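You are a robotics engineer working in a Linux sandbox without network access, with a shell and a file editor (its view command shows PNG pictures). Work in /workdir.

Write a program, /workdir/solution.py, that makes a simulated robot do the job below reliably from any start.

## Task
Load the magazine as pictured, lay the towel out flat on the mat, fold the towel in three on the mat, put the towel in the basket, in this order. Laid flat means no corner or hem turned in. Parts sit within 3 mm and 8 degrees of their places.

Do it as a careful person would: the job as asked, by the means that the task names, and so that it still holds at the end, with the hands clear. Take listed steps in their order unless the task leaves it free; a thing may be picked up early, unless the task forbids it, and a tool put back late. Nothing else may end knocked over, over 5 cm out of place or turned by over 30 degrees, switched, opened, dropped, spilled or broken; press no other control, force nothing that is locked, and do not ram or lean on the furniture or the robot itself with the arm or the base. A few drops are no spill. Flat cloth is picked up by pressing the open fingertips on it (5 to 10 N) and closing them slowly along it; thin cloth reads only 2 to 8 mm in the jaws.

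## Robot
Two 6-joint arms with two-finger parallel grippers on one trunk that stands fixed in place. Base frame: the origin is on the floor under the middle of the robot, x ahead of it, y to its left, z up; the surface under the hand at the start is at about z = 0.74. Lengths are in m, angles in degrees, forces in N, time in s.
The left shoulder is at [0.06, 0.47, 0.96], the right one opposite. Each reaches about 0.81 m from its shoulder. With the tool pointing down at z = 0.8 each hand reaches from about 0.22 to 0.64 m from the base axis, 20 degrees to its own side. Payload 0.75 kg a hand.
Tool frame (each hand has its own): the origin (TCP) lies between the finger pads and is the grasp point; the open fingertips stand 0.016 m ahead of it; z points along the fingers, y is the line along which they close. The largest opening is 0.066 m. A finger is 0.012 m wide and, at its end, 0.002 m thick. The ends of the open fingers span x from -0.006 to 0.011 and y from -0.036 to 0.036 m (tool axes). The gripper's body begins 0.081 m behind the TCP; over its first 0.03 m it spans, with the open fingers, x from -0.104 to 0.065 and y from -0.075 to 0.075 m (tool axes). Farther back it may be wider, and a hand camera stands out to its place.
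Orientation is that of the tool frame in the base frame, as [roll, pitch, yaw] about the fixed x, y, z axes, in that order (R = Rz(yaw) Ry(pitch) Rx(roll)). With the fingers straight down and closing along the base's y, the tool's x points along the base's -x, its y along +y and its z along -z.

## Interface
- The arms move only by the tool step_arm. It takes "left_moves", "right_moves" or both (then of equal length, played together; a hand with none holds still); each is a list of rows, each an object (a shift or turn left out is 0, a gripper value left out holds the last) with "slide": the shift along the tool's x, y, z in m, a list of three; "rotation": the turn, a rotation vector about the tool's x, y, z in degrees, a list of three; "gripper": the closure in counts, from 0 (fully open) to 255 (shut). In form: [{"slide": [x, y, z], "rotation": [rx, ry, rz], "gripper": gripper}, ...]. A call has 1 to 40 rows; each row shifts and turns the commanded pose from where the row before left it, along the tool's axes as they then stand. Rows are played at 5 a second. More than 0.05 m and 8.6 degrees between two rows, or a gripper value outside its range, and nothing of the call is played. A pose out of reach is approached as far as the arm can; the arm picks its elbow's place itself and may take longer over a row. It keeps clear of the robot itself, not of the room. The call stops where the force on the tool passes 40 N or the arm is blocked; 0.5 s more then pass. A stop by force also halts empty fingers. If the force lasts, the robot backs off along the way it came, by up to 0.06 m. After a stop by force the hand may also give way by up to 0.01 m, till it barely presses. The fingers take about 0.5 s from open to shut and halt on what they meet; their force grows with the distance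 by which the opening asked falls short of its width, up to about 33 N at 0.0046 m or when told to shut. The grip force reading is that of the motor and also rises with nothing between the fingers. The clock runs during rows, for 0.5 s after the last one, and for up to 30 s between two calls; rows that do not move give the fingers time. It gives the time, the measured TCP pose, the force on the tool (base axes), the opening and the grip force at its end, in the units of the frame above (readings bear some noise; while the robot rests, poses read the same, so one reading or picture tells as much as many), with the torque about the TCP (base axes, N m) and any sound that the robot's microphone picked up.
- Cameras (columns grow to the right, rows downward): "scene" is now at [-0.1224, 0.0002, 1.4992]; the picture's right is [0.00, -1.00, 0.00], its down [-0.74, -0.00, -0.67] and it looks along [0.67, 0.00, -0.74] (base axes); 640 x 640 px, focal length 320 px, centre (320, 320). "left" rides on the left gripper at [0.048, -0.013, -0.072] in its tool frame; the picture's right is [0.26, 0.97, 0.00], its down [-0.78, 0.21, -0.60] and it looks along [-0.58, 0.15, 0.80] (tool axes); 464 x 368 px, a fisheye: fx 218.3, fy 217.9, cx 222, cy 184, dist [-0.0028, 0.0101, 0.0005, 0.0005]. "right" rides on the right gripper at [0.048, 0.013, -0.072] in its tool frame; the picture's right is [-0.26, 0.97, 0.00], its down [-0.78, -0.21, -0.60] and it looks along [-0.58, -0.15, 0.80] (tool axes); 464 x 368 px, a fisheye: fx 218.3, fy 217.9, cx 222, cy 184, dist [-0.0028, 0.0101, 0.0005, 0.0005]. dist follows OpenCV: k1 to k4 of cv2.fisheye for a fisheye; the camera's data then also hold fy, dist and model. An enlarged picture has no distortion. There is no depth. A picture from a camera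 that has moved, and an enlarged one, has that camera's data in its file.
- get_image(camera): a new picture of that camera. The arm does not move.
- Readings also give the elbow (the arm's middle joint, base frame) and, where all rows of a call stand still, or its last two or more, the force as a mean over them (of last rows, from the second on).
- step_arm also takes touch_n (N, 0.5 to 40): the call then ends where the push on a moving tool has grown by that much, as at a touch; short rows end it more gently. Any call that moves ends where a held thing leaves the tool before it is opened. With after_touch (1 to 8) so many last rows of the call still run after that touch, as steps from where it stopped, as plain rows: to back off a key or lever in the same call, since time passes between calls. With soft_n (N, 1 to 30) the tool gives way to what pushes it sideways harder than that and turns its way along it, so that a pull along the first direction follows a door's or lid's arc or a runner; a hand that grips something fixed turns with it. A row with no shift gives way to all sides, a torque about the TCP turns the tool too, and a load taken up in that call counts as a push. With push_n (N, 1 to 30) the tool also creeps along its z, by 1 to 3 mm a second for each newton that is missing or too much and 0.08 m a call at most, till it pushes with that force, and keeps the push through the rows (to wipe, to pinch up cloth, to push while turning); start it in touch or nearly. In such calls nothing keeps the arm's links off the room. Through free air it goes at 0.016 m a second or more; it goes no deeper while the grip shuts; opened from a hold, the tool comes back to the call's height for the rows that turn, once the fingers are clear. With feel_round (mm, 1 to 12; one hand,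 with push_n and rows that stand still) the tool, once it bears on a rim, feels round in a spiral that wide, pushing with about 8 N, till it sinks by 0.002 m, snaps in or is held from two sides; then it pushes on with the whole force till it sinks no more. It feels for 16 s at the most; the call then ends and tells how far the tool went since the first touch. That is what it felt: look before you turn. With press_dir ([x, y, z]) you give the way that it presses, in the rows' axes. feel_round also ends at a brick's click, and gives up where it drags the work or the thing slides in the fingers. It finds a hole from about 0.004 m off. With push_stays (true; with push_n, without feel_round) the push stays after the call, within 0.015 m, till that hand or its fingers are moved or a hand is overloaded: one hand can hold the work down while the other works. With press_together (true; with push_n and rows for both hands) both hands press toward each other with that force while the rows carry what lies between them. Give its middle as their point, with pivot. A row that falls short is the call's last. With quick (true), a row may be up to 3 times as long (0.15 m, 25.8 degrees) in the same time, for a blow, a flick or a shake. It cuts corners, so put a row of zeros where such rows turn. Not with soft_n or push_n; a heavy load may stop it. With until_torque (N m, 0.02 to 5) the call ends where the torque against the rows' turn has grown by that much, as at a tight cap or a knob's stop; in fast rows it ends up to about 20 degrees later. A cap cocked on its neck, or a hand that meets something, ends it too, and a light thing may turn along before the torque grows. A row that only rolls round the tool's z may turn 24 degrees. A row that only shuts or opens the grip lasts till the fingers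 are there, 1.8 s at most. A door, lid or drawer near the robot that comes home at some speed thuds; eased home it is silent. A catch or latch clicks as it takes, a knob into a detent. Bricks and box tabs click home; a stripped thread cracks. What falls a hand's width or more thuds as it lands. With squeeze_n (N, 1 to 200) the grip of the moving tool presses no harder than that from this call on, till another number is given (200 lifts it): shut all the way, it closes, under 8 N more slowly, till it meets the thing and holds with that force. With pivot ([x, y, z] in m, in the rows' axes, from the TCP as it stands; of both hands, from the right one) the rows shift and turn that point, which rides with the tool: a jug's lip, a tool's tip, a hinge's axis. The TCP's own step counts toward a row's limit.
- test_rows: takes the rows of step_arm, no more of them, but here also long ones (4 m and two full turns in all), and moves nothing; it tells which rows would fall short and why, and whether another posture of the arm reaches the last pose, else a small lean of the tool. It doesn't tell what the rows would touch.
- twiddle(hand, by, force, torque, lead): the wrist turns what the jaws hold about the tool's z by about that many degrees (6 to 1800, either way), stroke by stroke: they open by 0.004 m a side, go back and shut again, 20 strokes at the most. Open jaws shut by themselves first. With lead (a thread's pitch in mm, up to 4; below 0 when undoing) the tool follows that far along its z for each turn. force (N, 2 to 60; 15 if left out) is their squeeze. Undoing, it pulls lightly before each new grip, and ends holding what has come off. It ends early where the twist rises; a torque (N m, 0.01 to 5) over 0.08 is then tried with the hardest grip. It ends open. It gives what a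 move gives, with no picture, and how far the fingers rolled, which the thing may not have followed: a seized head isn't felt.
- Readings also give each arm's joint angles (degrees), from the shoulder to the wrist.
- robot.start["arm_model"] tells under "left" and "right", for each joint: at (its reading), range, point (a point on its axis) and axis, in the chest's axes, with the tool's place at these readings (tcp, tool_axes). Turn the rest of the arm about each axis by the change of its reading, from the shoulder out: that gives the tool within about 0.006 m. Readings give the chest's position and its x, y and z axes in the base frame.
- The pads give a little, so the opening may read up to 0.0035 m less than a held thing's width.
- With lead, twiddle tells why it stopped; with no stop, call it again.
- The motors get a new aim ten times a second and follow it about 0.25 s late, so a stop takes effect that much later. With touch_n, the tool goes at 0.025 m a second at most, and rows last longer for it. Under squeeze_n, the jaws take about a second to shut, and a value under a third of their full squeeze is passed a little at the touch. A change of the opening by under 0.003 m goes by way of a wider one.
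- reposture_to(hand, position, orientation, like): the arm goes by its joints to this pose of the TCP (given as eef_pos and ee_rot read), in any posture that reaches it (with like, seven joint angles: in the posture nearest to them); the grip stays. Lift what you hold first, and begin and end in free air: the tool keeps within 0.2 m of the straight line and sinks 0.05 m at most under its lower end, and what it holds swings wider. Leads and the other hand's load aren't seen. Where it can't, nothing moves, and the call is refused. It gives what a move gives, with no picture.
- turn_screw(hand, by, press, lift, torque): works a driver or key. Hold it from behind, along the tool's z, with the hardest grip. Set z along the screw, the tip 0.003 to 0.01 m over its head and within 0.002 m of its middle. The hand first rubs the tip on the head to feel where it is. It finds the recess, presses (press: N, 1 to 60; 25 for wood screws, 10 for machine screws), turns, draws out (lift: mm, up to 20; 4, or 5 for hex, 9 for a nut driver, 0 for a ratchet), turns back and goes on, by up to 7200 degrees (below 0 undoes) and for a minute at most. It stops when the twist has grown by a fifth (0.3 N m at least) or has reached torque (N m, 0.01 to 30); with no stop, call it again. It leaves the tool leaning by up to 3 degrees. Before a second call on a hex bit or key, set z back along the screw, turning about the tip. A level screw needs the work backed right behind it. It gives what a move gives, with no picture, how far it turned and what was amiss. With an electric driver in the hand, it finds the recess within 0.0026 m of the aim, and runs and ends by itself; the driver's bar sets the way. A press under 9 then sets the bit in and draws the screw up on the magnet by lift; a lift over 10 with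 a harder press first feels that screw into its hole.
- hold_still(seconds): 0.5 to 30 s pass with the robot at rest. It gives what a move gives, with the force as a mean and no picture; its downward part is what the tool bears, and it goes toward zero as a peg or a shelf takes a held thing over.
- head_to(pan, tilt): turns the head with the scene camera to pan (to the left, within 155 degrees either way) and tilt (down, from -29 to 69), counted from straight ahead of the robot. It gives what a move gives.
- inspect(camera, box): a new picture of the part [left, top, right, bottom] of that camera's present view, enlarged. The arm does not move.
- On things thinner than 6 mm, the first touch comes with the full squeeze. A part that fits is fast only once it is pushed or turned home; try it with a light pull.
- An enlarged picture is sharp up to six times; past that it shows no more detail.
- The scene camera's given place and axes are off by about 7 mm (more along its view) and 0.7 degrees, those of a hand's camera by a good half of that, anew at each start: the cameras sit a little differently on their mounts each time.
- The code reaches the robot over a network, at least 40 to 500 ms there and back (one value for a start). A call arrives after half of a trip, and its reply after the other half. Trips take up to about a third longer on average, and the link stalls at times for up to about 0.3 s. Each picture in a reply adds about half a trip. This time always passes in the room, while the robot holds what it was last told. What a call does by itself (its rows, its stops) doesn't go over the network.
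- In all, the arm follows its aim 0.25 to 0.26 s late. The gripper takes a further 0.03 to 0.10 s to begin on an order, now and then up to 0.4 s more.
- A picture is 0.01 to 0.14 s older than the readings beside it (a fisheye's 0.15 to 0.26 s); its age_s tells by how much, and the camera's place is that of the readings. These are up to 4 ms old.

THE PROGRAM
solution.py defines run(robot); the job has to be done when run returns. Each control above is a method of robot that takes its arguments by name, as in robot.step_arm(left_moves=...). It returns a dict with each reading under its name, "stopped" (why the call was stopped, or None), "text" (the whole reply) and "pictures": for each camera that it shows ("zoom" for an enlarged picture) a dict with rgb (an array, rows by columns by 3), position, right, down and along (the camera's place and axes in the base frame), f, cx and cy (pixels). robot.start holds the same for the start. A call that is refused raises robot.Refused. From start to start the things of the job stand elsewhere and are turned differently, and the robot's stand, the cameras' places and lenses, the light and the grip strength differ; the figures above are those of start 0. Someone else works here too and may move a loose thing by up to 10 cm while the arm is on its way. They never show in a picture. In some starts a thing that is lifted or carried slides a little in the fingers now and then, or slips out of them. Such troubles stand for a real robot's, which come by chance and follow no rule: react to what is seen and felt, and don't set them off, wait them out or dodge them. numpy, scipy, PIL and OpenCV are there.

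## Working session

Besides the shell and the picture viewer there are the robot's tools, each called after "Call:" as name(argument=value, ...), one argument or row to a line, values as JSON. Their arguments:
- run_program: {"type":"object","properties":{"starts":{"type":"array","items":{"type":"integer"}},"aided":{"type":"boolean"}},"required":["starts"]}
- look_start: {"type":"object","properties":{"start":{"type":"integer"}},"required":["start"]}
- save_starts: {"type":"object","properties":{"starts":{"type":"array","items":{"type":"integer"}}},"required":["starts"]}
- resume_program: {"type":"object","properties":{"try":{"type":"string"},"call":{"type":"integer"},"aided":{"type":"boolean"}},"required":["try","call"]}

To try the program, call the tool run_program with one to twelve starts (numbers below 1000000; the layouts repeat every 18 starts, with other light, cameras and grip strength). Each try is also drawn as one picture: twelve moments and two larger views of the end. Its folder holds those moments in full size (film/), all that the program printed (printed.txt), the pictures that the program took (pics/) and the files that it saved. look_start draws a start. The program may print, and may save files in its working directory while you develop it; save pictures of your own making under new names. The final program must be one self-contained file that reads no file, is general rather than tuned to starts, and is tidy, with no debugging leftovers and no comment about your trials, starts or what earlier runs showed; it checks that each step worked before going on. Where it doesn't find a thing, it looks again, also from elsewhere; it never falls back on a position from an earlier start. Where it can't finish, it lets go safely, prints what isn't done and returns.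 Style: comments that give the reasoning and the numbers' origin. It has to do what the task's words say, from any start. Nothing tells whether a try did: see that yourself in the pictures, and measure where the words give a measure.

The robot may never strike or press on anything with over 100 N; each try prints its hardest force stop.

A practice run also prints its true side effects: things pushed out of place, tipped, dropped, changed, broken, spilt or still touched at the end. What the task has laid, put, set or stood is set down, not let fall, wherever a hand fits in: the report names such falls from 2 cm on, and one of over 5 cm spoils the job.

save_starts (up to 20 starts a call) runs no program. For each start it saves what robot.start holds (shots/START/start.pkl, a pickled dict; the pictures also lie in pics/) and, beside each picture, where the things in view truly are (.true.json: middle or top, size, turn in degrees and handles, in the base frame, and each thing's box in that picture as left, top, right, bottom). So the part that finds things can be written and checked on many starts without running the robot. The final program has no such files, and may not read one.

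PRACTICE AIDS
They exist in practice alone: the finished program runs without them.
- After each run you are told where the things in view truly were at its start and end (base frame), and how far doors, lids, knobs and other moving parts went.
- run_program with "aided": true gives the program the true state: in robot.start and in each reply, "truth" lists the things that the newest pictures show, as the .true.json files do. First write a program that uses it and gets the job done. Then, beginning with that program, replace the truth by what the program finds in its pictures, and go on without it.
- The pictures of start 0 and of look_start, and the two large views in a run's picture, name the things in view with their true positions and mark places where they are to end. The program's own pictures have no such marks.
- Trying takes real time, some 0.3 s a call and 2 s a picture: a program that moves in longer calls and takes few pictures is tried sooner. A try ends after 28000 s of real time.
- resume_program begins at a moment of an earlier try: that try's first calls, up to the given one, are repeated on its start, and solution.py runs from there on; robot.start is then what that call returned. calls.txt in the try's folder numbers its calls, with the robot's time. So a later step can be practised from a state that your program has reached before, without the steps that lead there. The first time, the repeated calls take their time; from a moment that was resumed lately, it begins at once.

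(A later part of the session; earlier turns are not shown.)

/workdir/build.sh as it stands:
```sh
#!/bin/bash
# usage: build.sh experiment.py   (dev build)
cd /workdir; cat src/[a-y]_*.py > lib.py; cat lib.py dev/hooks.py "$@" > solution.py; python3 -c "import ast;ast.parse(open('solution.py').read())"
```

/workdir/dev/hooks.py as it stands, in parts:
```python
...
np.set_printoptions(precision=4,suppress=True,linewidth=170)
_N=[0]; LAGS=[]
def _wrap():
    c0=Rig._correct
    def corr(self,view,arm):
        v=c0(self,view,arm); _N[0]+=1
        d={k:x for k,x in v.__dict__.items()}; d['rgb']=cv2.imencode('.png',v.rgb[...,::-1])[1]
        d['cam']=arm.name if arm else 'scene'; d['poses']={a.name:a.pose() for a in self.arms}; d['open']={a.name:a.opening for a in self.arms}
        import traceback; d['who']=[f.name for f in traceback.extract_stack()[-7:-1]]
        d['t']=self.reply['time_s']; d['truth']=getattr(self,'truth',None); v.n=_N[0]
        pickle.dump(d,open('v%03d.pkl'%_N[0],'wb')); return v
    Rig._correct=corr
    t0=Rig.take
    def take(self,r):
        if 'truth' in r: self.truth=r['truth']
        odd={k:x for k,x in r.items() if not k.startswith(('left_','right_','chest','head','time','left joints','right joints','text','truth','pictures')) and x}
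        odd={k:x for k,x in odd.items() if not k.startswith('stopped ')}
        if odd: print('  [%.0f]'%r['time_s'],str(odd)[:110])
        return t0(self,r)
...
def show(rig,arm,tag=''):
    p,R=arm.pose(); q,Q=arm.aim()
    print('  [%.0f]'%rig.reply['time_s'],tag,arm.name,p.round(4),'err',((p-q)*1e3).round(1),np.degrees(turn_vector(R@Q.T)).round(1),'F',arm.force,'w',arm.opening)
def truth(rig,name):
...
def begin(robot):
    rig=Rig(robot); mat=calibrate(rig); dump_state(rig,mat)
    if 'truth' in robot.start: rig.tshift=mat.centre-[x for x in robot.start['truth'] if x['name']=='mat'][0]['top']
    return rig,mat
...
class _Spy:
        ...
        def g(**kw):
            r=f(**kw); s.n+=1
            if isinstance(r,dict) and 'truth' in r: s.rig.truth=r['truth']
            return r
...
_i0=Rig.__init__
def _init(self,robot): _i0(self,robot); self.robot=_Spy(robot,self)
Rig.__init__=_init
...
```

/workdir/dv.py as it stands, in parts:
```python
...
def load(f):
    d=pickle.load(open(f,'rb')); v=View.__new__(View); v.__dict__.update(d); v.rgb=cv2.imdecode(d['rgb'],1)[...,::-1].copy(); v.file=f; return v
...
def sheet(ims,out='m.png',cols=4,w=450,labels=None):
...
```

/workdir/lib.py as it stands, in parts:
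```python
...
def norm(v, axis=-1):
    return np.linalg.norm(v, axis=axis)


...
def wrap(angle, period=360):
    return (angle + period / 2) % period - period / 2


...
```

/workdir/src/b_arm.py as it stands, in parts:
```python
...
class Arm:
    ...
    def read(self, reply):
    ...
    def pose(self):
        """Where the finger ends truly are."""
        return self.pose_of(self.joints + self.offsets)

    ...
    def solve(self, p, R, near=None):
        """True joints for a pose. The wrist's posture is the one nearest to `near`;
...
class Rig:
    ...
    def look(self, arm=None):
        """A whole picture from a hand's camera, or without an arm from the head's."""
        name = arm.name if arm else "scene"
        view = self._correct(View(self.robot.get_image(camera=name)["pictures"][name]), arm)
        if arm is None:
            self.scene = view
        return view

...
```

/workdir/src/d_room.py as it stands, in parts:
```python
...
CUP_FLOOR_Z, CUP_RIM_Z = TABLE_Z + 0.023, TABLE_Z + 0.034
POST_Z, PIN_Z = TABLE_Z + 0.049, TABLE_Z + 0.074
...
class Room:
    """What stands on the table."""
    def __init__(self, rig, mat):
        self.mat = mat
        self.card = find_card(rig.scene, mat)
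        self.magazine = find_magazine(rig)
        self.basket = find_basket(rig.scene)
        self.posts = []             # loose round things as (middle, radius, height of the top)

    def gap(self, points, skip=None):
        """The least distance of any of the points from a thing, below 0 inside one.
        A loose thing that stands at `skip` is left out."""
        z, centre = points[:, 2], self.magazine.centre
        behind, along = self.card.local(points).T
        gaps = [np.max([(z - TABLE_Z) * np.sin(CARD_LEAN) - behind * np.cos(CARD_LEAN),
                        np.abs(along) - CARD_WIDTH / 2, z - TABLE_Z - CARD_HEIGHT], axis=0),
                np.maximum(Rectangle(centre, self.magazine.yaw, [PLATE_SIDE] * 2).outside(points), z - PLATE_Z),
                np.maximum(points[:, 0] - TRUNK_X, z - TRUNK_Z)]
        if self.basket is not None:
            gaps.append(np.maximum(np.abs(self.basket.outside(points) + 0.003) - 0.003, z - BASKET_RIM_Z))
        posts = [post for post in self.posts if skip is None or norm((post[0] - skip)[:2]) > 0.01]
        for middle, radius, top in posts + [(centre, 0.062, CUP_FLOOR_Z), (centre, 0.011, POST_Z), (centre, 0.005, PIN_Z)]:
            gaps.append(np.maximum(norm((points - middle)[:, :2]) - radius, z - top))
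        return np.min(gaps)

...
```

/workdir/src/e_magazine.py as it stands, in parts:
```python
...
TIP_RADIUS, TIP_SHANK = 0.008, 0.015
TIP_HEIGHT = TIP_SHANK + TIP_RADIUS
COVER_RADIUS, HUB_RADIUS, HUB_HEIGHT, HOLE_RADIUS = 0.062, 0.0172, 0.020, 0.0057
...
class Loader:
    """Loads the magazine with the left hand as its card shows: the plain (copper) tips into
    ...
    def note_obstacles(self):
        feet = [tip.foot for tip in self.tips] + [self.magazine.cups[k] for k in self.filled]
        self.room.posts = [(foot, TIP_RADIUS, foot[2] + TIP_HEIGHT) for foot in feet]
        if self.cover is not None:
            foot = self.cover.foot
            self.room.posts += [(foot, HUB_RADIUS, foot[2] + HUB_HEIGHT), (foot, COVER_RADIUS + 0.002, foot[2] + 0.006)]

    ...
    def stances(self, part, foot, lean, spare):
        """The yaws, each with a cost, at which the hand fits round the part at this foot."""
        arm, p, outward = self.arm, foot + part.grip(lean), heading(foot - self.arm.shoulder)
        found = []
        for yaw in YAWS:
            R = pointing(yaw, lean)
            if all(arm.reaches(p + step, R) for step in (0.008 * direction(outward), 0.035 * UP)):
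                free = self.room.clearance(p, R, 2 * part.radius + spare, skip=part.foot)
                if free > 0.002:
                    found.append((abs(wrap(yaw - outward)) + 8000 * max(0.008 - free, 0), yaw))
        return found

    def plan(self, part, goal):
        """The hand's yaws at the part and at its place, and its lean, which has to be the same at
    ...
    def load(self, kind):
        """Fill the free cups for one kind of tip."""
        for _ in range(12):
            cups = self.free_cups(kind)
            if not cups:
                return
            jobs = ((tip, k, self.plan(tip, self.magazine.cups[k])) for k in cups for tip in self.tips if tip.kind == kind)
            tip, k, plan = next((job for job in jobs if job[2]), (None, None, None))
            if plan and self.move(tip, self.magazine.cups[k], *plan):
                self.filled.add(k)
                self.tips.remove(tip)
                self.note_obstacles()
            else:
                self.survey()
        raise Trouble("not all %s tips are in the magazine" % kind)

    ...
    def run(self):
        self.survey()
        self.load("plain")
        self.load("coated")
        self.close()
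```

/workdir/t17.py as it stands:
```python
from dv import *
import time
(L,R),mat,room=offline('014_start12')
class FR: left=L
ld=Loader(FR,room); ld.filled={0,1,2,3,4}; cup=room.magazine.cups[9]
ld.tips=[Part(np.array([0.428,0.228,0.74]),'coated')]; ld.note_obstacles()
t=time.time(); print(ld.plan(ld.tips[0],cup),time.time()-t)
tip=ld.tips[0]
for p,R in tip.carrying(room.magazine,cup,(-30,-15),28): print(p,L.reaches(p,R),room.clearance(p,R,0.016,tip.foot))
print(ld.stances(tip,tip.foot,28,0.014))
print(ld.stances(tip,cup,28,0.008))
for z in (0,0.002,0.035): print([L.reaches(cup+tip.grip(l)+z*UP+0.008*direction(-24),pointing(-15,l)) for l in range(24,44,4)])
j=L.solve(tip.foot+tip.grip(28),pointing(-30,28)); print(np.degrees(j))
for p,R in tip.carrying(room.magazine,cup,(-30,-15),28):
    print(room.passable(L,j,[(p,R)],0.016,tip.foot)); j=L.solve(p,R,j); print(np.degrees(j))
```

```bash
cd /workdir && python3 - <<'E'
s=open('src/d_room.py').read()
s=s.replace('''        for middle, radius, top in posts + [(centre, 0.062, CUP_FLOOR_Z), (centre, 0.011, POST_Z), (centre, 0.005, PIN_Z)]:
            gaps.append(np.maximum(norm((points - middle)[:, :2]) - radius, z - top))
''','''        posts += [(centre, 0.062, CUP_FLOOR_Z, 0), (centre, 0.011, POST_Z, 0), (centre, 0.005, PIN_Z, 0.002)]
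        for middle, radius, top, rounding in posts:
            beyond = np.array([norm((points - middle)[:, :2]) - radius, z - top]) + rounding
            gaps.append(norm(np.maximum(beyond, 0), 0) + np.minimum(beyond.max(0), 0) - rounding)
''').replace("(middle, radius, height of the top)","(middle, radius, height of the top, its edge's rounding)")
open('src/d_room.py','w').write(s)
s=open('src/e_magazine.py').read()
s=s.replace("foot[2] + TIP_HEIGHT) for foot in feet]","foot[2] + TIP_HEIGHT, TIP_RADIUS) for foot in feet]").replace("foot[2] + HUB_HEIGHT), (foot, COVER_RADIUS + 0.002, foot[2] + 0.006)]","foot[2] + HUB_HEIGHT, 0), (foot, COVER_RADIUS + 0.002, foot[2] + 0.006, 0)]")
s=s.replace('''                    found.append((abs(wrap(yaw - outward)) + 8000 * max(0.008 - free, 0), yaw))''','''                    # Narrow gaps count against a yaw, and so does a nearly straight wrist, which turns wildly.
                    straight = max(15 - np.degrees(abs(arm.solve(p, R)[4])), 0)
                    found.append((abs(wrap(yaw - outward)) + 8000 * max(0.008 - free, 0) + 5 * straight, yaw))''')
s=s.replace('''            jobs = ((tip, k, self.plan(tip, self.magazine.cups[k])) for k in cups for tip in self.tips if tip.kind == kind)
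''','''            tips = sorted((tip for tip in self.tips if tip.kind == kind), key=lambda tip: -norm(tip.foot - self.arm.shoulder))
            jobs = ((tip, k, self.plan(tip, self.magazine.cups[k])) for k in cups for tip in tips)
''')
open('src/e_magazine.py','w').write(s)
s=open('dev/hooks.py').read()
s=s.replace("if odd: print('  [%.0f]'%r['time_s'],str(odd)[:110])","if odd: log('  [%.0f]'%r['time_s'],str(odd)[:260])")
s=s.replace("_N=[0]; LAGS=[]\n","_N=[0]; LAGS=[]\ndef log(*a):\n    with open('log.txt','a') as f: print(*a,file=f)\ndef mm(x): return (np.asarray(x)*1e3).round(1)\ndef trace(cls,name,fmt=lambda s,a,r:r):\n    f=getattr(cls,name)\n    def g(s,*a,**k):\n        r=f(s,*a,**k); log('[%.0f #%d v%d]'%(_RIG[0].reply['time_s'],_RIG[0].robot.n,_N[0]),name,fmt(s,a,r)); return r\n    setattr(cls,name,g)\n_RIG=[None]\n")
s=s.replace("def _init(self,robot): _i0(self,robot);","def _init(self,robot): _i0(self,robot); _RIG[0]=self;")
s=s.replace("print('  [%.0f]'%rig.reply['time_s'],tag","log('  [%.0f]'%rig.reply['time_s'],tag")
open('dev/hooks.py','w').write(s)
E
cat > dev/tr_mag.py <<'E'
trace(Loader,'survey',lambda s,a,r:([t.kind[0] for t in s.tips],s.cover and s.cover.foot))
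trace(Loader,'pick',lambda s,a,r:(a[0].kind,a[0].foot,int(a[1]),a[2],None if r is None else mm(r),s.arm.opening))
trace(Loader,'insert',lambda s,a,r:(r,mm(s.shifts[-1]),mm(s.arm.pose()[0]+s.arm.pose()[1]@a[1]-a[2])))
trace(Loader,'move')
E
cat > dev/e15.py <<'E'
def main(robot):
    rig,mat=begin(robot); rig.look(); room=Room(rig,mat); log('call',rig.robot.n)
    try: Loader(rig,room).run()
    except Trouble as e: print(e)
    print('call',rig.robot.n)
E
./build.sh dev/tr_mag.py dev/e15.py; python3 t17.py | head -1
```

```text
([np.int64(-15), np.int64(-15)], 28) 0.05038642883300781
```

Call:
run_program(
  starts=[12,3,11,15,4,6],
)

```text
start 12: the program ran to its end; ended at 381 s after 247 calls; force stops 0; side effects: none; picture: runs/015_start12/film.png
truly, at the start (base frame, m): plain weld tip middle [0.592, 0.374, 0.751], turned -171.0 degrees; plain weld tip middle [0.618, 0.328, 0.751], turned 44.0 degrees; plain weld tip middle [0.461, 0.468, 0.751], turned 170.0 degrees; plain weld tip middle [0.562, 0.465, 0.751], turned 171.0 degrees; plain weld tip middle [0.515, 0.436, 0.751], turned 6.0 degrees; coated weld tip middle [0.436, 0.27, 0.751], turned 121.0 degrees; coated weld tip middle [0.478, 0.231, 0.751], turned -17.0 degrees; coated weld tip middle [0.412, 0.15, 0.751], turned -105.0 degrees; coated weld tip middle [0.428, 0.228, 0.751], turned -52.0 degrees; coated weld tip middle [0.45, 0.352, 0.751], turned -47.0 degrees; magazine cover middle [0.699, 0.447, 0.75], turned -59.0 degrees; towel middle [0.484, -0.377, 0.758], its own corners [[0.477, -0.354, 0.741], [0.525, -0.459, 0.741], [0.521, -0.489, 0.747], [0.403, -0.283, 0.741]], 32% lying open; mat top [0.57, -0.075, 0.744], turned -90.0 degrees; basket top [0.686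, -0.462, 0.744], turned -89.0 degrees
truly, at the end (base frame, m): plain weld tip middle [0.668, 0.25, 0.775], turned -171.0 degrees; plain weld tip middle [0.685, 0.227, 0.775], turned 43.0 degrees; plain weld tip middle [0.596, 0.226, 0.775], turned 138.0 degrees; plain weld tip middle [0.64, 0.259, 0.775], turned 156.0 degrees; plain weld tip middle [0.612, 0.25, 0.775], turned 6.0 degrees; coated weld tip middle [0.612, 0.174, 0.775], turned 121.0 degrees; coated weld tip middle [0.684, 0.197, 0.775], turned -17.0 degrees; coated weld tip middle [0.668, 0.174, 0.775], turned -90.0 degrees; coated weld tip middle [0.641, 0.165, 0.775], turned -36.0 degrees; coated weld tip middle [0.595, 0.197, 0.775], turned -48.0 degrees; magazine cover middle [0.64, 0.213, 0.798], turned -78.0 degrees; towel middle [0.484, -0.377, 0.758], its own corners [[0.477, -0.354, 0.741], [0.525, -0.459, 0.741], [0.521, -0.489, 0.747], [0.403, -0.283, 0.741]], 32% lying open; mat top [0.57, -0.075, 0.744], turned -90.0 degrees; basket top [0.686, -0.462, 0.744], turned -89.0 degrees
call 247
wall 362

start 3: the program ran to its end; ended at 410 s after 268 calls; force stops 4, the hardest at 40 N; side effects: none; picture: runs/015_start3/film.png
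truly, at the start (base frame, m): plain weld tip middle [0.277, 0.416, 0.751], turned 130.0 degrees; plain weld tip middle [0.435, 0.277, 0.751], turned 61.0 degrees; plain weld tip middle [0.351, 0.239, 0.751], turned 175.0 degrees; plain weld tip middle [0.413, 0.113, 0.751], turned -146.0 degrees; plain weld tip middle [0.443, 0.503, 0.751], turned 48.0 degrees; coated weld tip middle [0.597, 0.302, 0.751], turned -82.0 degrees; coated weld tip middle [0.312, 0.184, 0.751], turned 35.0 degrees; coated weld tip middle [0.333, 0.367, 0.751], turned -130.0 degrees; coated weld tip middle [0.54, 0.347, 0.751], turned -92.0 degrees; coated weld tip middle [0.379, 0.183, 0.751], turned -144.0 degrees; magazine cover middle [0.583, 0.434, 0.75], turned 178.0 degrees; towel middle [0.388, -0.435, 0.759], its own corners [[0.42, -0.399, 0.743], [0.448, -0.516, 0.741], [0.439, -0.53, 0.748], [0.251, -0.4, 0.741]], 36% lying open; mat top [0.47, -0.075, 0.744], turned -90.0 degrees; basket top [0.676, -0.469, 0.744], turned -106.0 degrees
truly, at the end (base frame, m): plain weld tip middle [0.495, 0.226, 0.775], turned 116.0 degrees; plain weld tip middle [0.568, 0.25, 0.775], turned 61.0 degrees; plain weld tip middle [0.513, 0.251, 0.775], turned -169.0 degrees; plain weld tip middle [0.584, 0.226, 0.775], turned -131.0 degrees; plain weld tip middle [0.54, 0.259, 0.775], turned 34.0 degrees; coated weld tip middle [0.584, 0.198, 0.775], turned -113.0 degrees; coated weld tip middle [0.513, 0.174, 0.775], turned 50.0 degrees; coated weld tip middle [0.495, 0.197, 0.775], turned -145.0 degrees; coated weld tip middle [0.568, 0.174, 0.775], turned -107.0 degrees; coated weld tip middle [0.539, 0.165, 0.775], turned -113.0 degrees; magazine cover middle [0.539, 0.212, 0.798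], turned 148.0 degrees; towel middle [0.388, -0.435, 0.759], its own corners [[0.42, -0.399, 0.743], [0.448, -0.516, 0.741], [0.439, -0.53, 0.748], [0.251, -0.4, 0.741]], 36% lying open; mat top [0.47, -0.075, 0.744], turned -90.0 degrees; basket top [0.676, -0.469, 0.744], turned -106.0 degrees
call 268
wall 376

start 11: the program ran to its end; ended at 342 s after 237 calls; force stops 0; side effects: none; picture: runs/015_start11/film.png
truly, at the start (base frame, m): plain weld tip middle [0.37, 0.199, 0.751], turned -57.0 degrees; plain weld tip middle [0.412, 0.217, 0.751], turned 79.0 degrees; plain weld tip middle [0.235, 0.23, 0.751], turned 74.0 degrees; plain weld tip middle [0.359, 0.452, 0.751], turned -42.0 degrees; plain weld tip middle [0.58, 0.264, 0.751], turned 52.0 degrees; coated weld tip middle [0.451, 0.344, 0.751], turned -42.0 degrees; coated weld tip middle [0.362, 0.283, 0.751], turned -54.0 degrees; coated weld tip middle [0.337, 0.566, 0.751], turned -60.0 degrees; coated weld tip middle [0.29, 0.21, 0.751], turned -107.0 degrees; coated weld tip middle [0.393, 0.41, 0.751], turned -45.0 degrees; magazine cover middle [0.558, 0.476, 0.75], turned -10.0 degrees; towel middle [0.375, -0.376, 0.757], its own corners [[0.398, -0.369, 0.741], [0.386, -0.491, 0.741], [0.31, -0.486, 0.741], [0.34, -0.285, 0.741]], 37% lying open; mat top [0.42, -0.025, 0.744], turned -90.0 degrees; basket top [0.617, -0.42, 0.744], turned -66.0 degrees; basket middle [0.617, -0.42, 0.76], turned -66.0 degrees
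truly, at the end (base frame, m): plain weld tip middle [0.49, 0.309, 0.775], turned -43.0 degrees; plain weld tip middle [0.517, 0.3, 0.775], turned 49.0 degrees; plain weld tip middle [0.445, 0.276, 0.775], turned 73.0 degrees; plain weld tip middle [0.462, 0.3, 0.775], turned -46.0 degrees; plain weld tip middle [0.535, 0.276, 0.775], turned 51.0 degrees; coated weld tip middle [0.451, 0.344, 0.751], turned -42.0 degrees; coated weld tip middle [0.534, 0.248, 0.775], turned -69.0 degrees; coated weld tip middle [0.462, 0.224, 0.775], turned -106.0 degrees; coated weld tip middle [0.517, 0.224, 0.775], turned -92.0 degrees; coated weld tip middle [0.49, 0.215, 0.775], turned -46.0 degrees; magazine cover middle [0.558, 0.476, 0.75], turned -10.0 degrees; towel middle [0.375, -0.376, 0.757], its own corners [[0.398, -0.369, 0.741], [0.386, -0.491, 0.741], [0.31, -0.486, 0.741], [0.34, -0.285, 0.741]], 37% lying open; mat top [0.42, -0.025, 0.744], turned -90.0 degrees; basket top [0.617, -0.42, 0.744], turned -66.0 degrees
not all coated tips are in the magazine
call 237
wall 335

start 15: the program ran to its end; ended at 398 s after 273 calls; force stops 3, the hardest at 40 N; side effects: none; picture: runs/015_start15/film.png
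truly, at the start (base frame, m): plain weld tip middle [0.416, 0.276, 0.751], turned 77.0 degrees; plain weld tip middle [0.362, 0.316, 0.751], turned -92.0 degrees; plain weld tip middle [0.465, 0.21, 0.751], turned -135.0 degrees; plain weld tip middle [0.457, 0.267, 0.751], turned -119.0 degrees; coated weld tip middle [0.36, 0.534, 0.751], turned 97.0 degrees; coated weld tip middle [0.523, 0.372, 0.751], turned 76.0 degrees; coated weld tip middle [0.519, 0.409, 0.751], turned 34.0 degrees; coated weld tip middle [0.427, 0.452, 0.751], turned 135.0 degrees; coated weld tip middle [0.433, 0.348, 0.751], turned 72.0 degrees; magazine cover middle [0.558, 0.552, 0.75], turned 118.0 degrees; towel middle [0.486, -0.307, 0.755], its own corners [[0.479, -0.284, 0.741], [0.524, -0.386, 0.752], [0.493, -0.429, 0.767], [0.398, -0.186, 0.747]], 31% lying open; mat top [0.52, -0.025, 0.744], turned -90.0 degrees; basket top [0.686, -0.422, 0.744], turned -110.0 degrees
truly, at the end (base frame, m): plain weld tip middle [0.562, 0.3, 0.775], turned 92.0 degrees; plain weld tip middle [0.634, 0.276, 0.775], turned -138.0 degrees; plain weld tip middle [0.546, 0.277, 0.775], turned -91.0 degrees; plain weld tip middle [0.59, 0.309, 0.775], turned -114.0 degrees; plain weld tip middle [0.617, 0.3, 0.775], turned -134.0 degrees; coated weld tip middle [0.545, 0.248, 0.775], turned 65.0 degrees; coated weld tip middle [0.634, 0.248, 0.775], turned 85.0 degrees; coated weld tip middle [0.618, 0.223, 0.775], turned 20.0 degrees; coated weld tip middle [0.562, 0.224, 0.775], turned 104.0 degrees; coated weld tip middle [0.59, 0.215, 0.775], turned 147.0 degrees; magazine cover middle [0.59, 0.262, 0.798], turned 101.0 degrees; towel middle [0.486, -0.307, 0.755], its own corners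 [[0.479, -0.284, 0.741], [0.524, -0.386, 0.752], [0.493, -0.429, 0.767], [0.398, -0.186, 0.747]], 31% lying open; mat top [0.52, -0.025, 0.744], turned -90.0 degrees; basket top [0.686, -0.422, 0.744], turned -110.0 degrees
call 273
wall 365

start 4: the program ran to its end; ended at 349 s after 237 calls; force stops 1, the hardest at 40 N; side effects: none; picture: runs/015_start4/film.png
truly, at the start (base frame, m): plain weld tip middle [0.481, 0.337, 0.751], turned -141.0 degrees; plain weld tip middle [0.431, 0.247, 0.751], turned 91.0 degrees; plain weld tip middle [0.353, 0.518, 0.751], turned -9.0 degrees; plain weld tip middle [0.606, 0.483, 0.751], turned -155.0 degrees; plain weld tip middle [0.369, 0.361, 0.751], turned 0.0 degrees; coated weld tip middle [0.643, 0.438, 0.751], turned -155.0 degrees; coated weld tip middle [0.434, 0.323, 0.751], turned 5.0 degrees; coated weld tip middle [0.469, 0.423, 0.751], turned -52.0 degrees; coated weld tip middle [0.489, 0.287, 0.751], turned 59.0 degrees; coated weld tip middle [0.368, 0.27, 0.751], turned -109.0 degrees; magazine cover middle [0.56, 0.587, 0.75], turned 166.0 degrees; towel middle [0.432, -0.29, 0.757], its own corners [[0.434, -0.263, 0.741], [0.479, -0.368, 0.741], [0.487, -0.38, 0.785], [0.339, -0.237, 0.741]], 31% lying open; mat top [0.52, 0.025, 0.744], turned -90.0 degrees; basket top [0.755, -0.368, 0.744], turned -97.0 degrees
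truly, at the end (base frame, m): plain weld tip middle [0.618, 0.35, 0.775], turned -140.0 degrees; plain weld tip middle [0.59, 0.359, 0.775], turned 106.0 degrees; plain weld tip middle [0.546, 0.326, 0.775], turned -10.0 degrees; plain weld tip middle [0.635, 0.326, 0.775], turned -124.0 degrees; plain weld tip middle [0.562, 0.35, 0.775], turned 0.0 degrees; coated weld tip middle [0.635, 0.297, 0.775], turned -154.0 degrees; coated weld tip middle [0.562, 0.274, 0.775], turned 4.0 degrees; coated weld tip middle [0.59, 0.265, 0.775], turned -52.0 degrees; coated weld tip middle [0.618, 0.274, 0.775], turned 59.0 degrees; coated weld tip middle [0.545, 0.297, 0.775], turned -94.0 degrees; magazine cover middle [0.59, 0.312, 0.798], turned 132.0 degrees; towel middle [0.432, -0.29, 0.757], its own corners [[0.434, -0.263, 0.741], [0.479, -0.368, 0.741], [0.487, -0.38, 0.785], [0.339, -0.237, 0.741]], 31% lying open; mat top [0.52, 0.025, 0.744], turned -90.0 degrees; basket top [0.755, -0.368, 0.744], turned -97.0 degrees
call 237
wall 326

start 6: the program ran to its end; ended at 405 s after 267 calls; force stops 1, the hardest at 40 N; side effects: none; picture: runs/015_start6/film.png
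truly, at the start (base frame, m): plain weld tip middle [0.395, 0.219, 0.751], turned 137.0 degrees; plain weld tip middle [0.32, 0.125, 0.751], turned -45.0 degrees; plain weld tip middle [0.388, 0.084, 0.751], turned -39.0 degrees; plain weld tip middle [0.238, 0.161, 0.751], turned -84.0 degrees; plain weld tip middle [0.508, 0.467, 0.751], turned -45.0 degrees; coated weld tip middle [0.25, 0.276, 0.751], turned 167.0 degrees; coated weld tip middle [0.396, 0.126, 0.751], turned 166.0 degrees; coated weld tip middle [0.346, 0.245, 0.751], turned 176.0 degrees; coated weld tip middle [0.281, 0.197, 0.751], turned -66.0 degrees; coated weld tip middle [0.32, 0.281, 0.751], turned 34.0 degrees; magazine cover middle [0.471, 0.324, 0.75], turned -87.0 degrees; towel middle [0.328, -0.431, 0.756], its own corners [[0.328, -0.419, 0.741], [0.348, -0.516, 0.741], [0.354, -0.545, 0.762], [0.285, -0.374, 0.741]], 32% lying open; mat top [0.42, -0.125, 0.744], turned -90.0 degrees; basket top [0.61, -0.516, 0.744], turned -79.0 degrees
truly, at the end (base frame, m): plain weld tip middle [0.463, 0.2, 0.775], turned 152.0 degrees; plain weld tip middle [0.49, 0.209, 0.775], turned -46.0 degrees; plain weld tip middle [0.534, 0.177, 0.775], turned -21.0 degrees; plain weld tip middle [0.445, 0.177, 0.775], turned -83.0 degrees; plain weld tip middle [0.517, 0.2, 0.775], turned -76.0 degrees; coated weld tip middle [0.445, 0.148, 0.775], turned 152.0 degrees; coated weld tip middle [0.535, 0.147, 0.775], turned 167.0 degrees; coated weld tip middle [0.517, 0.124, 0.775], turned 177.0 degrees; coated weld tip middle [0.49, 0.115, 0.775], turned -36.0 degrees; coated weld tip middle [0.463, 0.124, 0.775], turned 35.0 degrees; magazine cover middle [0.491, 0.162, 0.798], turned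 -87.0 degrees; towel middle [0.328, -0.431, 0.756], its own corners [[0.328, -0.419, 0.741], [0.348, -0.516, 0.741], [0.354, -0.545, 0.762], [0.285, -0.374, 0.741]], 32% lying open; mat top [0.42, -0.125, 0.744], turned -90.0 degrees; basket top [0.61, -0.516, 0.744], turned -79.0 degrees
call 267
wall 381
```

```bash
cd /workdir && sed 's/array//g' runs/015_start3/log.txt | cut -c1-250 | grep -v ' pick \| move ' ; echo; sed 's/array//g' runs/015_start11/log.txt | cut -c1-200 | grep -v ' move \|insert'|tail -14; grep -h -i -B1 -A1 'stopped\|feel' runs/015_start{15,4,6,12}/log.txt | grep -v 'pick\|--' | sed 's/array//g'| cut -c1-200 | head -30
```

```text
call 49
[86 #50 v24] survey (['p', 'p', 'p', 'p', 'p', 'c', 'c', 'c', 'c', 'c'], ([0.5744, 0.4365, 0.74  ]))
  [119] {'stopped': 'stopped in row 3 (left hand): the force on the tool passed its limit at 40 N (the readings are from after the stop); the commanded pose is now the measured one', 'the left tool went since the first touch': [0.0022, -0.0009, 0.0],
  [120] {'stops so far': '1, the hardest at 40 N'}
[120 #65 v27] insert (np.False_, ([ 1.3, -2. ,  0. ]), ([ 1.6, -1.3,  6.9]))
  [121] {'stops so far': '1, the hardest at 40 N'}
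  [123] {'stops so far': '1, the hardest at 40 N'}
  [124] {'stops so far': '1, the hardest at 40 N'}
  [125] {'stops so far': '1, the hardest at 40 N'}
  [135] {'stopped': 'stopped in row 3 (left hand): the force on the tool passed its limit at 40 N (the readings are from after the stop); the commanded pose is now the measured one', 'the left tool went since the first touch': [0.0012, -0.001, 0.0], 
  [136] {'stops so far': '2, the hardest at 40 N'}
[136 #72 v28] insert (np.False_, ([ 1.3, -1.7,  0. ]), ([ 1.5, -1.5,  4.6]))
  [138] {'stops so far': '2, the hardest at 40 N'}
  [139] {'stops so far': '2, the hardest at 40 N'}
  [140] {'stops so far': '2, the hardest at 40 N'}
  [142] {'stops so far': '2, the hardest at 40 N'}
  [153] {'stopped': 'stopped in row 3 (left hand): the force on the tool passed its limit at 40 N (the readings are from after the stop); the commanded pose is now the measured one', 'the left tool went since the first touch': [0.0014, -0.0006, 0.0],
  [154] {'stops so far': '3, the hardest at 40 N'}
[154 #79 v29] insert (np.False_, ([ 1.3, -2.1,  0. ]), ([ 1.6, -1.3,  5.1]))
  [156] {'stops so far': '3, the hardest at 40 N'}
  [162] {'stops so far': '3, the hardest at 40 N'}
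  [163] {'stops so far': '3, the hardest at 40 N'}
  [165] {'stops so far': '3, the hardest at 40 N'}
  [166] {'stops so far': '3, the hardest at 40 N'}
  [170] {'stops so far': '3, the hardest at 40 N'}
[170 #86 v30] survey (['p', 'p', 'p', 'p', 'p', 'c', 'c', 'c', 'c', 'c'], ([0.5744, 0.4365, 0.74  ]))
  [177] {'stops so far': '3, the hardest at 40 N'}
  [178] {'stops so far': '3, the hardest at 40 N'}
  [180] {'stops so far': '3, the hardest at 40 N'}
  [181] {'stops so far': '3, the hardest at 40 N'}
  [182] {'stops so far': '3, the hardest at 40 N'}
  [184] {'stops so far': '3, the hardest at 40 N'}
  [187] {'stops so far': '3, the hardest at 40 N'}
  [189] {'stops so far': '3, the hardest at 40 N'}
  [190] {'stops so far': '3, the hardest at 40 N'}
  [191] {'stops so far': '3, the hardest at 40 N'}
[191 #99 v33] insert (np.True_, ([ 1.3, -2.2,  0. ]), ([-0.2, -0.3,  2.1]))
  [192] {'stops so far': '3, the hardest at 40 N'}
  [194] {'stops so far': '3, the hardest at 40 N'}
  [195] {'stops so far': '3, the hardest at 40 N'}
  [197] {'stops so far': '3, the hardest at 40 N'}
  [199] {'stops so far': '3, the hardest at 40 N'}
  [200] {'stops so far': '3, the hardest at 40 N'}
  [201] {'stops so far': '3, the hardest at 40 N'}
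  [203] {'stops so far': '3, the hardest at 40 N'}
  [204] {'stops so far': '3, the hardest at 40 N'}
  [207] {'stops so far': '3, the hardest at 40 N'}
  [209] {'stops so far': '3, the hardest at 40 N'}
  [210] {'stops so far': '3, the hardest at 40 N'}
  [211] {'stops so far': '3, the hardest at 40 N'}
[211 #115 v36] insert (np.True_, ([ 1.6, -2.2,  0. ]), ([ 0.1, -0.3,  1.7]))
  [212] {'stops so far': '3, the hardest at 40 N'}
  [214] {'stops so far': '3, the hardest at 40 N'}
  [215] {'stops so far': '3, the hardest at 40 N'}
  [217] {'stops so far': '3, the hardest at 40 N'}
  [218] {'stops so far': '3, the hardest at 40 N'}
  [220] {'stops so far': '3, the hardest at 40 N'}
  [221] {'stops so far': '3, the hardest at 40 N'}
  [223] {'stops so far': '3, the hardest at 40 N'}
  [224] {'stops so far': '3, the hardest at 40 N'}
  [228] {'stops so far': '3, the hardest at 40 N'}
  [229] {'stops so far': '3, the hardest at 40 N'}
  [230] {'stops so far': '3, the hardest at 40 N'}
  [231] {'stops so far': '3, the hardest at 40 N'}
[231 #131 v39] insert (np.True_, ([ 0.8, -1.6,  0. ]), ([ 0.5, -0.6,  2.7]))
  [232] {'stops so far': '3, the hardest at 40 N'}
  [234] {'stops so far': '3, the hardest at 40 N'}
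  [235] {'stops so far': '3, the hardest at 40 N'}
  [237] {'stops so far': '3, the hardest at 40 N'}
  [238] {'stops so far': '3, the hardest at 40 N'}
  [240] {'stops so far': '3, the hardest at 40 N'}
  [241] {'stops so far': '3, the hardest at 40 N'}
  [243] {'stops so far': '3, the hardest at 40 N'}
  [244] {'stops so far': '3, the hardest at 40 N'}
  [247] {'stops so far': '3, the hardest at 40 N'}
  [248] {'stops so far': '3, the hardest at 40 N'}
  [249] {'stops so far': '3, the hardest at 40 N'}
  [250] {'stops so far': '3, the hardest at 40 N'}
  [253] {'stopped': 'stopped in row 3 (left hand): it sank and bears again, or is held from two sides; the commanded pose is now the measured one', 'the left tool went since the first touch': [0.0, 0.0001, -0.006], 'stops so far': '3, the hardest at 
  [254] {'stops so far': '3, the hardest at 40 N'}
[254 #149 v42] insert (np.True_, ([ 0.6, -1.1,  0. ]), ([0.5, 0.3, 1.1]))
  [255] {'stops so far': '3, the hardest at 40 N'}
  [256] {'stops so far': '3, the hardest at 40 N'}
  [257] {'stops so far': '3, the hardest at 40 N'}
  [260] {'stops so far': '3, the hardest at 40 N'}
  [261] {'stops so far': '3, the hardest at 40 N'}
  [263] {'stops so far': '3, the hardest at 40 N'}
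  [264] {'stops so far': '3, the hardest at 40 N'}
  [266] {'stops so far': '3, the hardest at 40 N'}
  [267] {'stops so far': '3, the hardest at 40 N'}
  [271] {'stops so far': '3, the hardest at 40 N'}
  [272] {'stops so far': '3, the hardest at 40 N'}
  [273] {'stops so far': '3, the hardest at 40 N'}
  [274] {'stops so far': '3, the hardest at 40 N'}
[274 #165 v45] insert (np.True_, ([ 0.3, -1.2,  0. ]), ([-0.2, -0.3,  2. ]))
  [276] {'stops so far': '3, the hardest at 40 N'}
  [277] {'stops so far': '3, the hardest at 40 N'}
  [278] {'stops so far': '3, the hardest at 40 N'}
  [280] {'stops so far': '3, the hardest at 40 N'}
  [282] {'stops so far': '3, the hardest at 40 N'}
  [283] {'stops so far': '3, the hardest at 40 N'}
  [284] {'stops so far': '3, the hardest at 40 N'}
  [286] {'stops so far': '3, the hardest at 40 N'}
  [287] {'stops so far': '3, the hardest at 40 N'}
  [290] {'stops so far': '3, the hardest at 40 N'}
  [291] {'stops so far': '3, the hardest at 40 N'}
  [292] {'stops so far': '3, the hardest at 40 N'}
  [293] {'stops so far': '3, the hardest at 40 N'}
[293 #181 v48] insert (np.True_, ([ 0.3, -2.9,  0. ]), ([-0.6, -0.2,  0.1]))
  [295] {'stops so far': '3, the hardest at 40 N'}
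  [296] {'stops so far': '3, the hardest at 40 N'}
  [297] {'stops so far': '3, the hardest at 40 N'}
  [300] {'stops so far': '3, the hardest at 40 N'}
  [302] {'stops so far': '3, the hardest at 40 N'}
  [303] {'stops so far': '3, the hardest at 40 N'}
  [304] {'stops so far': '3, the hardest at 40 N'}
  [306] {'stops so far': '3, the hardest at 40 N'}
  [307] {'stops so far': '3, the hardest at 40 N'}
  [310] {'stops so far': '3, the hardest at 40 N'}
  [312] {'stops so far': '3, the hardest at 40 N'}
  [313] {'stops so far': '3, the hardest at 40 N'}
  [314] {'stops so far': '3, the hardest at 40 N'}
  [318] {'stopped': 'stopped in row 3 (left hand): the force on the tool passed its limit at 40 N (the readings are from after the stop); the commanded pose is now the measured one', 'the left tool went since the first touch': [0.0004, 0.0, 0.0], 'st
  [319] {'stops so far': '4, the hardest at 40 N'}
[319 #199 v51] insert (np.True_, ([ 0.8, -2.1,  0. ]), ([ 1.1, -0.6,  0.5]))
  [320] {'stops so far': '4, the hardest at 40 N'}
  [322] {'stops so far': '4, the hardest at 40 N'}
  [323] {'stops so far': '4, the hardest at 40 N'}
  [325] {'stops so far': '4, the hardest at 40 N'}
  [327] {'stops so far': '4, the hardest at 40 N'}
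  [328] {'stops so far': '4, the hardest at 40 N'}
  [329] {'stops so far': '4, the hardest at 40 N'}
  [331] {'stops so far': '4, the hardest at 40 N'}
  [332] {'stops so far': '4, the hardest at 40 N'}
  [336] {'stops so far': '4, the hardest at 40 N'}
  [337] {'stops so far': '4, the hardest at 40 N'}
  [338] {'stops so far': '4, the hardest at 40 N'}
  [339] {'stops so far': '4, the hardest at 40 N'}
[339 #215 v54] insert (np.True_, ([ 0.7, -1.3,  0. ]), ([-0.3,  0.3,  1.7]))
  [340] {'stops so far': '4, the hardest at 40 N'}
  [342] {'stops so far': '4, the hardest at 40 N'}
  [343] {'stops so far': '4, the hardest at 40 N'}
  [346] {'stops so far': '4, the hardest at 40 N'}
  [347] {'stops so far': '4, the hardest at 40 N'}
  [348] {'stops so far': '4, the hardest at 40 N'}
  [350] {'stops so far': '4, the hardest at 40 N'}
  [351] {'stops so far': '4, the hardest at 40 N'}
  [352] {'stops so far': '4, the hardest at 40 N'}
  [356] {'stops so far': '4, the hardest at 40 N'}
  [357] {'stops so far': '4, the hardest at 40 N'}
  [358] {'stops so far': '4, the hardest at 40 N'}
  [360] {'stops so far': '4, the hardest at 40 N'}
[360 #231 v57] insert (np.True_, ([ 0.4, -1.5,  0. ]), ([ 0.6, -0. ,  0.6]))
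  [361] {'stops so far': '4, the hardest at 40 N'}
  [362] {'stops so far': '4, the hardest at 40 N'}
  [363] {'stops so far': '4, the hardest at 40 N'}
  [366] {'stops so far': '4, the hardest at 40 N'}
  [367] {'stops so far': '4, the hardest at 40 N'}
  [368] {'stops so far': '4, the hardest at 40 N'}
  [370] {'stops so far': '4, the hardest at 40 N'}
  [372] {'stops so far': '4, the hardest at 40 N'}
  [373] {'stops so far': '4, the hardest at 40 N'}
  [376] {'stops so far': '4, the hardest at 40 N'}
  [377] {'stops so far': '4, the hardest at 40 N'}
  [378] {'stops so far': '4, the hardest at 40 N'}
  [380] {'stops so far': '4, the hardest at 40 N'}
[380 #247 v60] insert (np.True_, ([ 0.2, -1.7,  0. ]), ([ 0.3, -0.1,  1.8]))
  [382] {'stops so far': '4, the hardest at 40 N'}
  [383] {'stops so far': '4, the hardest at 40 N'}
  [384] {'stops so far': '4, the hardest at 40 N'}
  [386] {'stops so far': '4, the hardest at 40 N'}
  [388] {'stops so far': '4, the hardest at 40 N'}
  [389] {'stops so far': '4, the hardest at 40 N'}
  [390] {'stops so far': '4, the hardest at 40 N'}
  [392] {'stops so far': '4, the hardest at 40 N'}
  [393] {'stops so far': '4, the hardest at 40 N'}
  [397] {'stops so far': '4, the hardest at 40 N'}
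  [398] {'stops so far': '4, the hardest at 40 N'}
  [399] {'stops so far': '4, the hardest at 40 N'}
  [400] {'stops so far': '4, the hardest at 40 N'}
  [402] {'stops so far': '4, the hardest at 40 N'}
[402 #263 v62] insert (np.True_, ([ 0.2, -1.7,  0. ]), ([ 0. , -0.1, -0.3]))
  [403] {'stops so far': '4, the hardest at 40 N'}
  [404] {'stops so far': '4, the hardest at 40 N'}
  [405] {'stops so far': '4, the hardest at 40 N'}
  [410] {'stops so far': '4, the hardest at 40 N'}

[220 #154 v45] pick ('coated', ([0.3727, 0.2724, 0.74  ]), -30, 0, ([-1.2,  0.1,  9.7]), 0.0147)
[238 #170 v48] pick ('coated', ([0.3015, 0.1991, 0.74  ]), -45, 0, ([-0.9,  0.4,  9.8]), 0.0147)
[256 #186 v51] pick ('coated', ([0.403 , 0.3994, 0.74  ]), -15, 0, ([-2.7,  0.3,  9.5]), 0.0147)
[275 #202 v54] pick ('coated', ([0.3459, 0.5557, 0.74  ]), 15, 0, ([-3.3,  0.2,  8.5]), 0.0147)
[290 #212 v56] survey (['c'], ([0.5727, 0.4661, 0.74  ]))
[290 #213 v57] survey (['c'], ([0.5727, 0.4661, 0.74  ]))
[299 #216 v58] pick ('coated', ([0.4647, 0.3331, 0.74  ]), -90, 0, None, 0.0442)
[304 #219 v59] survey (['c'], ([0.5727, 0.4661, 0.74  ]))
[311 #222 v60] pick ('coated', ([0.4647, 0.3331, 0.74  ]), -90, 0, None, 0.0442)
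[317 #225 v61] survey (['c'], ([0.5727, 0.4661, 0.74  ]))
[324 #228 v62] pick ('coated', ([0.4647, 0.3331, 0.74  ]), -90, 0, None, 0.0442)
[329 #231 v63] survey (['c'], ([0.5727, 0.4661, 0.74  ]))
[336 #234 v64] pick ('coated', ([0.4647, 0.3331, 0.74  ]), -90, 0, None, 0.0442)
[342 #237 v65] survey (['c'], ([0.5727, 0.4661, 0.74  ]))
  [156] {'stopped': 'stopped in row 3 (left hand): it sank and bears again, or is held from two sides; the commanded pose is now the measured one', 'the left tool went since the first touch': [-0.0009
[156 #104 v36] insert (np.True_, ([1.9, 2.1, 0. ]), ([0.7, 0.5, 1.9]))
  [224] {'stopped': 'stopped in row 3 (left hand): the force on the tool passed its limit at 40 N (the readings are from after the stop); the commanded pose is now the measured one', 'the left tool we
  [225] {'stops so far': '1, the hardest at 40 N'}
  [230] {'stops so far': '1, the hardest at 40 N'}
  [236] {'stopped': 'stopped in row 3 (left hand): the force on the tool passed its limit at 40 N (the readings are from after the stop); the commanded pose is now the measured one', 'the left tool we
  [236] {'stops so far': '2, the hardest at 40 N'}
  [242] {'stops so far': '2, the hardest at 40 N'}
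  [252] {'stopped': 'stopped in row 3 (left hand): the force on the tool passed its limit at 40 N (the readings are from after the stop); the commanded pose is now the measured one', 'the left tool we
  [253] {'stops so far': '3, the hardest at 40 N'}
  [112] {'stopped': 'stopped in row 3 (left hand): the force on the tool passed its limit at 40 N (the readings are from after the stop); the commanded pose is now the measured one', 'the left tool we
  [112] {'stops so far': '1, the hardest at 40 N'}
  [132] {'stops so far': '1, the hardest at 40 N'}
  [136] {'stopped': 'stopped in row 3 (left hand): it sank and bears again, or is held from two sides; the commanded pose is now the measured one', 'the left tool went since the first touch': [-0.0005
  [137] {'stops so far': '1, the hardest at 40 N'}
  [196] {'stops so far': '1, the hardest at 40 N'}
  [198] {'stopped': 'stopped in row 3 (left hand): it sank and bears again, or is held from two sides; the commanded pose is now the measured one', 'the left tool went since the first touch': [0.0001,
  [199] {'stops so far': '1, the hardest at 40 N'}
  [218] {'stops so far': '1, the hardest at 40 N'}
  [221] {'stopped': 'stopped in row 3 (left hand): it sank and bears again, or is held from two sides; the commanded pose is now the measured one', 'the left tool went since the first touch': [-0.0005
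  [222] {'stops so far': '1, the hardest at 40 N'}
[141 #74 v30] insert (np.False_, ([-0.3,  0.6,  0. ]), ([ 2. , -1.4,  4.9]))
  [157] {'stopped': 'stopped in row 3 (left hand): the force on the tool passed its limit at 40 N (the readings are from after the stop); the commanded pose is now the measured one', 'the left tool we
  [158] {'stops so far': '1, the hardest at 40 N'}
  [137] {'stopped': 'stopped in row 3 (left hand): it sank and bears again, or is held from two sides; the commanded pose is now the measured one', 'the left tool went since the first touch': [0.0006,
[138 #87 v32] insert (np.False_, ([1.7, 2.6, 0. ]), ([2.2, 0.3, 5.5]))
```

```bash
cd /workdir && sed -i "s/if not k.startswith('stopped ')}/if not k.startswith(('stopped ','stops so'))}/" dev/hooks.py; grep -h 'pick' runs/015_start3/log.txt | sed 's/array//g' | head -3; grep -h -B4 False_ runs/015_start{4,6,12}/log.txt | grep 'pick\|insert' | sed 's/array//g' | cut -c1-130; python3 - <<'E'
from dv import *
V=[load('runs/015_start3/v%03d.pkl'%k) for k in (25,26,27,28,29)]+[load('runs/015_start11/v%03d.pkl'%k) for k in (57,58)]+[load('runs/015_start6/v%03d.pkl'%k) for k in (31,32,33)]
sheet(V,cols=5,w=360)
E
```

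```text
[100 #58 v26] pick ('plain', ([0.4038, 0.1175, 0.74  ]), -45, 0, ([-2.3, -0.2,  7.8]), 0.0144)
[184 #94 v32] pick ('plain', ([0.4037, 0.1194, 0.74  ]), -45, 0, ([-1.1,  0.1,  9.8]), 0.0144)
[204 #110 v35] pick ('plain', ([0.4258, 0.2808, 0.74  ]), -30, 0, ([-0.9,  0.1,  9.9]), 0.0144)
[95 #60 v28] pick ('plain', ([0.387 , 0.0889, 0.74  ]), -45, 0, ([-4.3,  0.8,  6.9]), 0.0147)
[119 #67 v29] insert (np.False_, ([-0.5,  0.6,  0. ]), ([ 1.3, -0.9,  5.1]))
[141 #74 v30] insert (np.False_, ([-0.3,  0.6,  0. ]), ([ 2. , -1.4,  4.9]))
[158 #81 v31] insert (np.False_, ([-0.5,  0.8,  0. ]), ([ 4.5, -2.1,  6.4]))
[115 #69 v29] insert (np.True_, ([1.7, 3.7, 0. ]), ([ 1.2, -0.2,  2.6]))
[127 #80 v31] pick ('plain', ([0.5898, 0.3731, 0.74  ]), -15, 16, ([ 1.3,  0.5, 10.7]), 0.0146)
[138 #87 v32] insert (np.False_, ([1.7, 2.6, 0. ]), ([2.2, 0.3, 5.5]))
```

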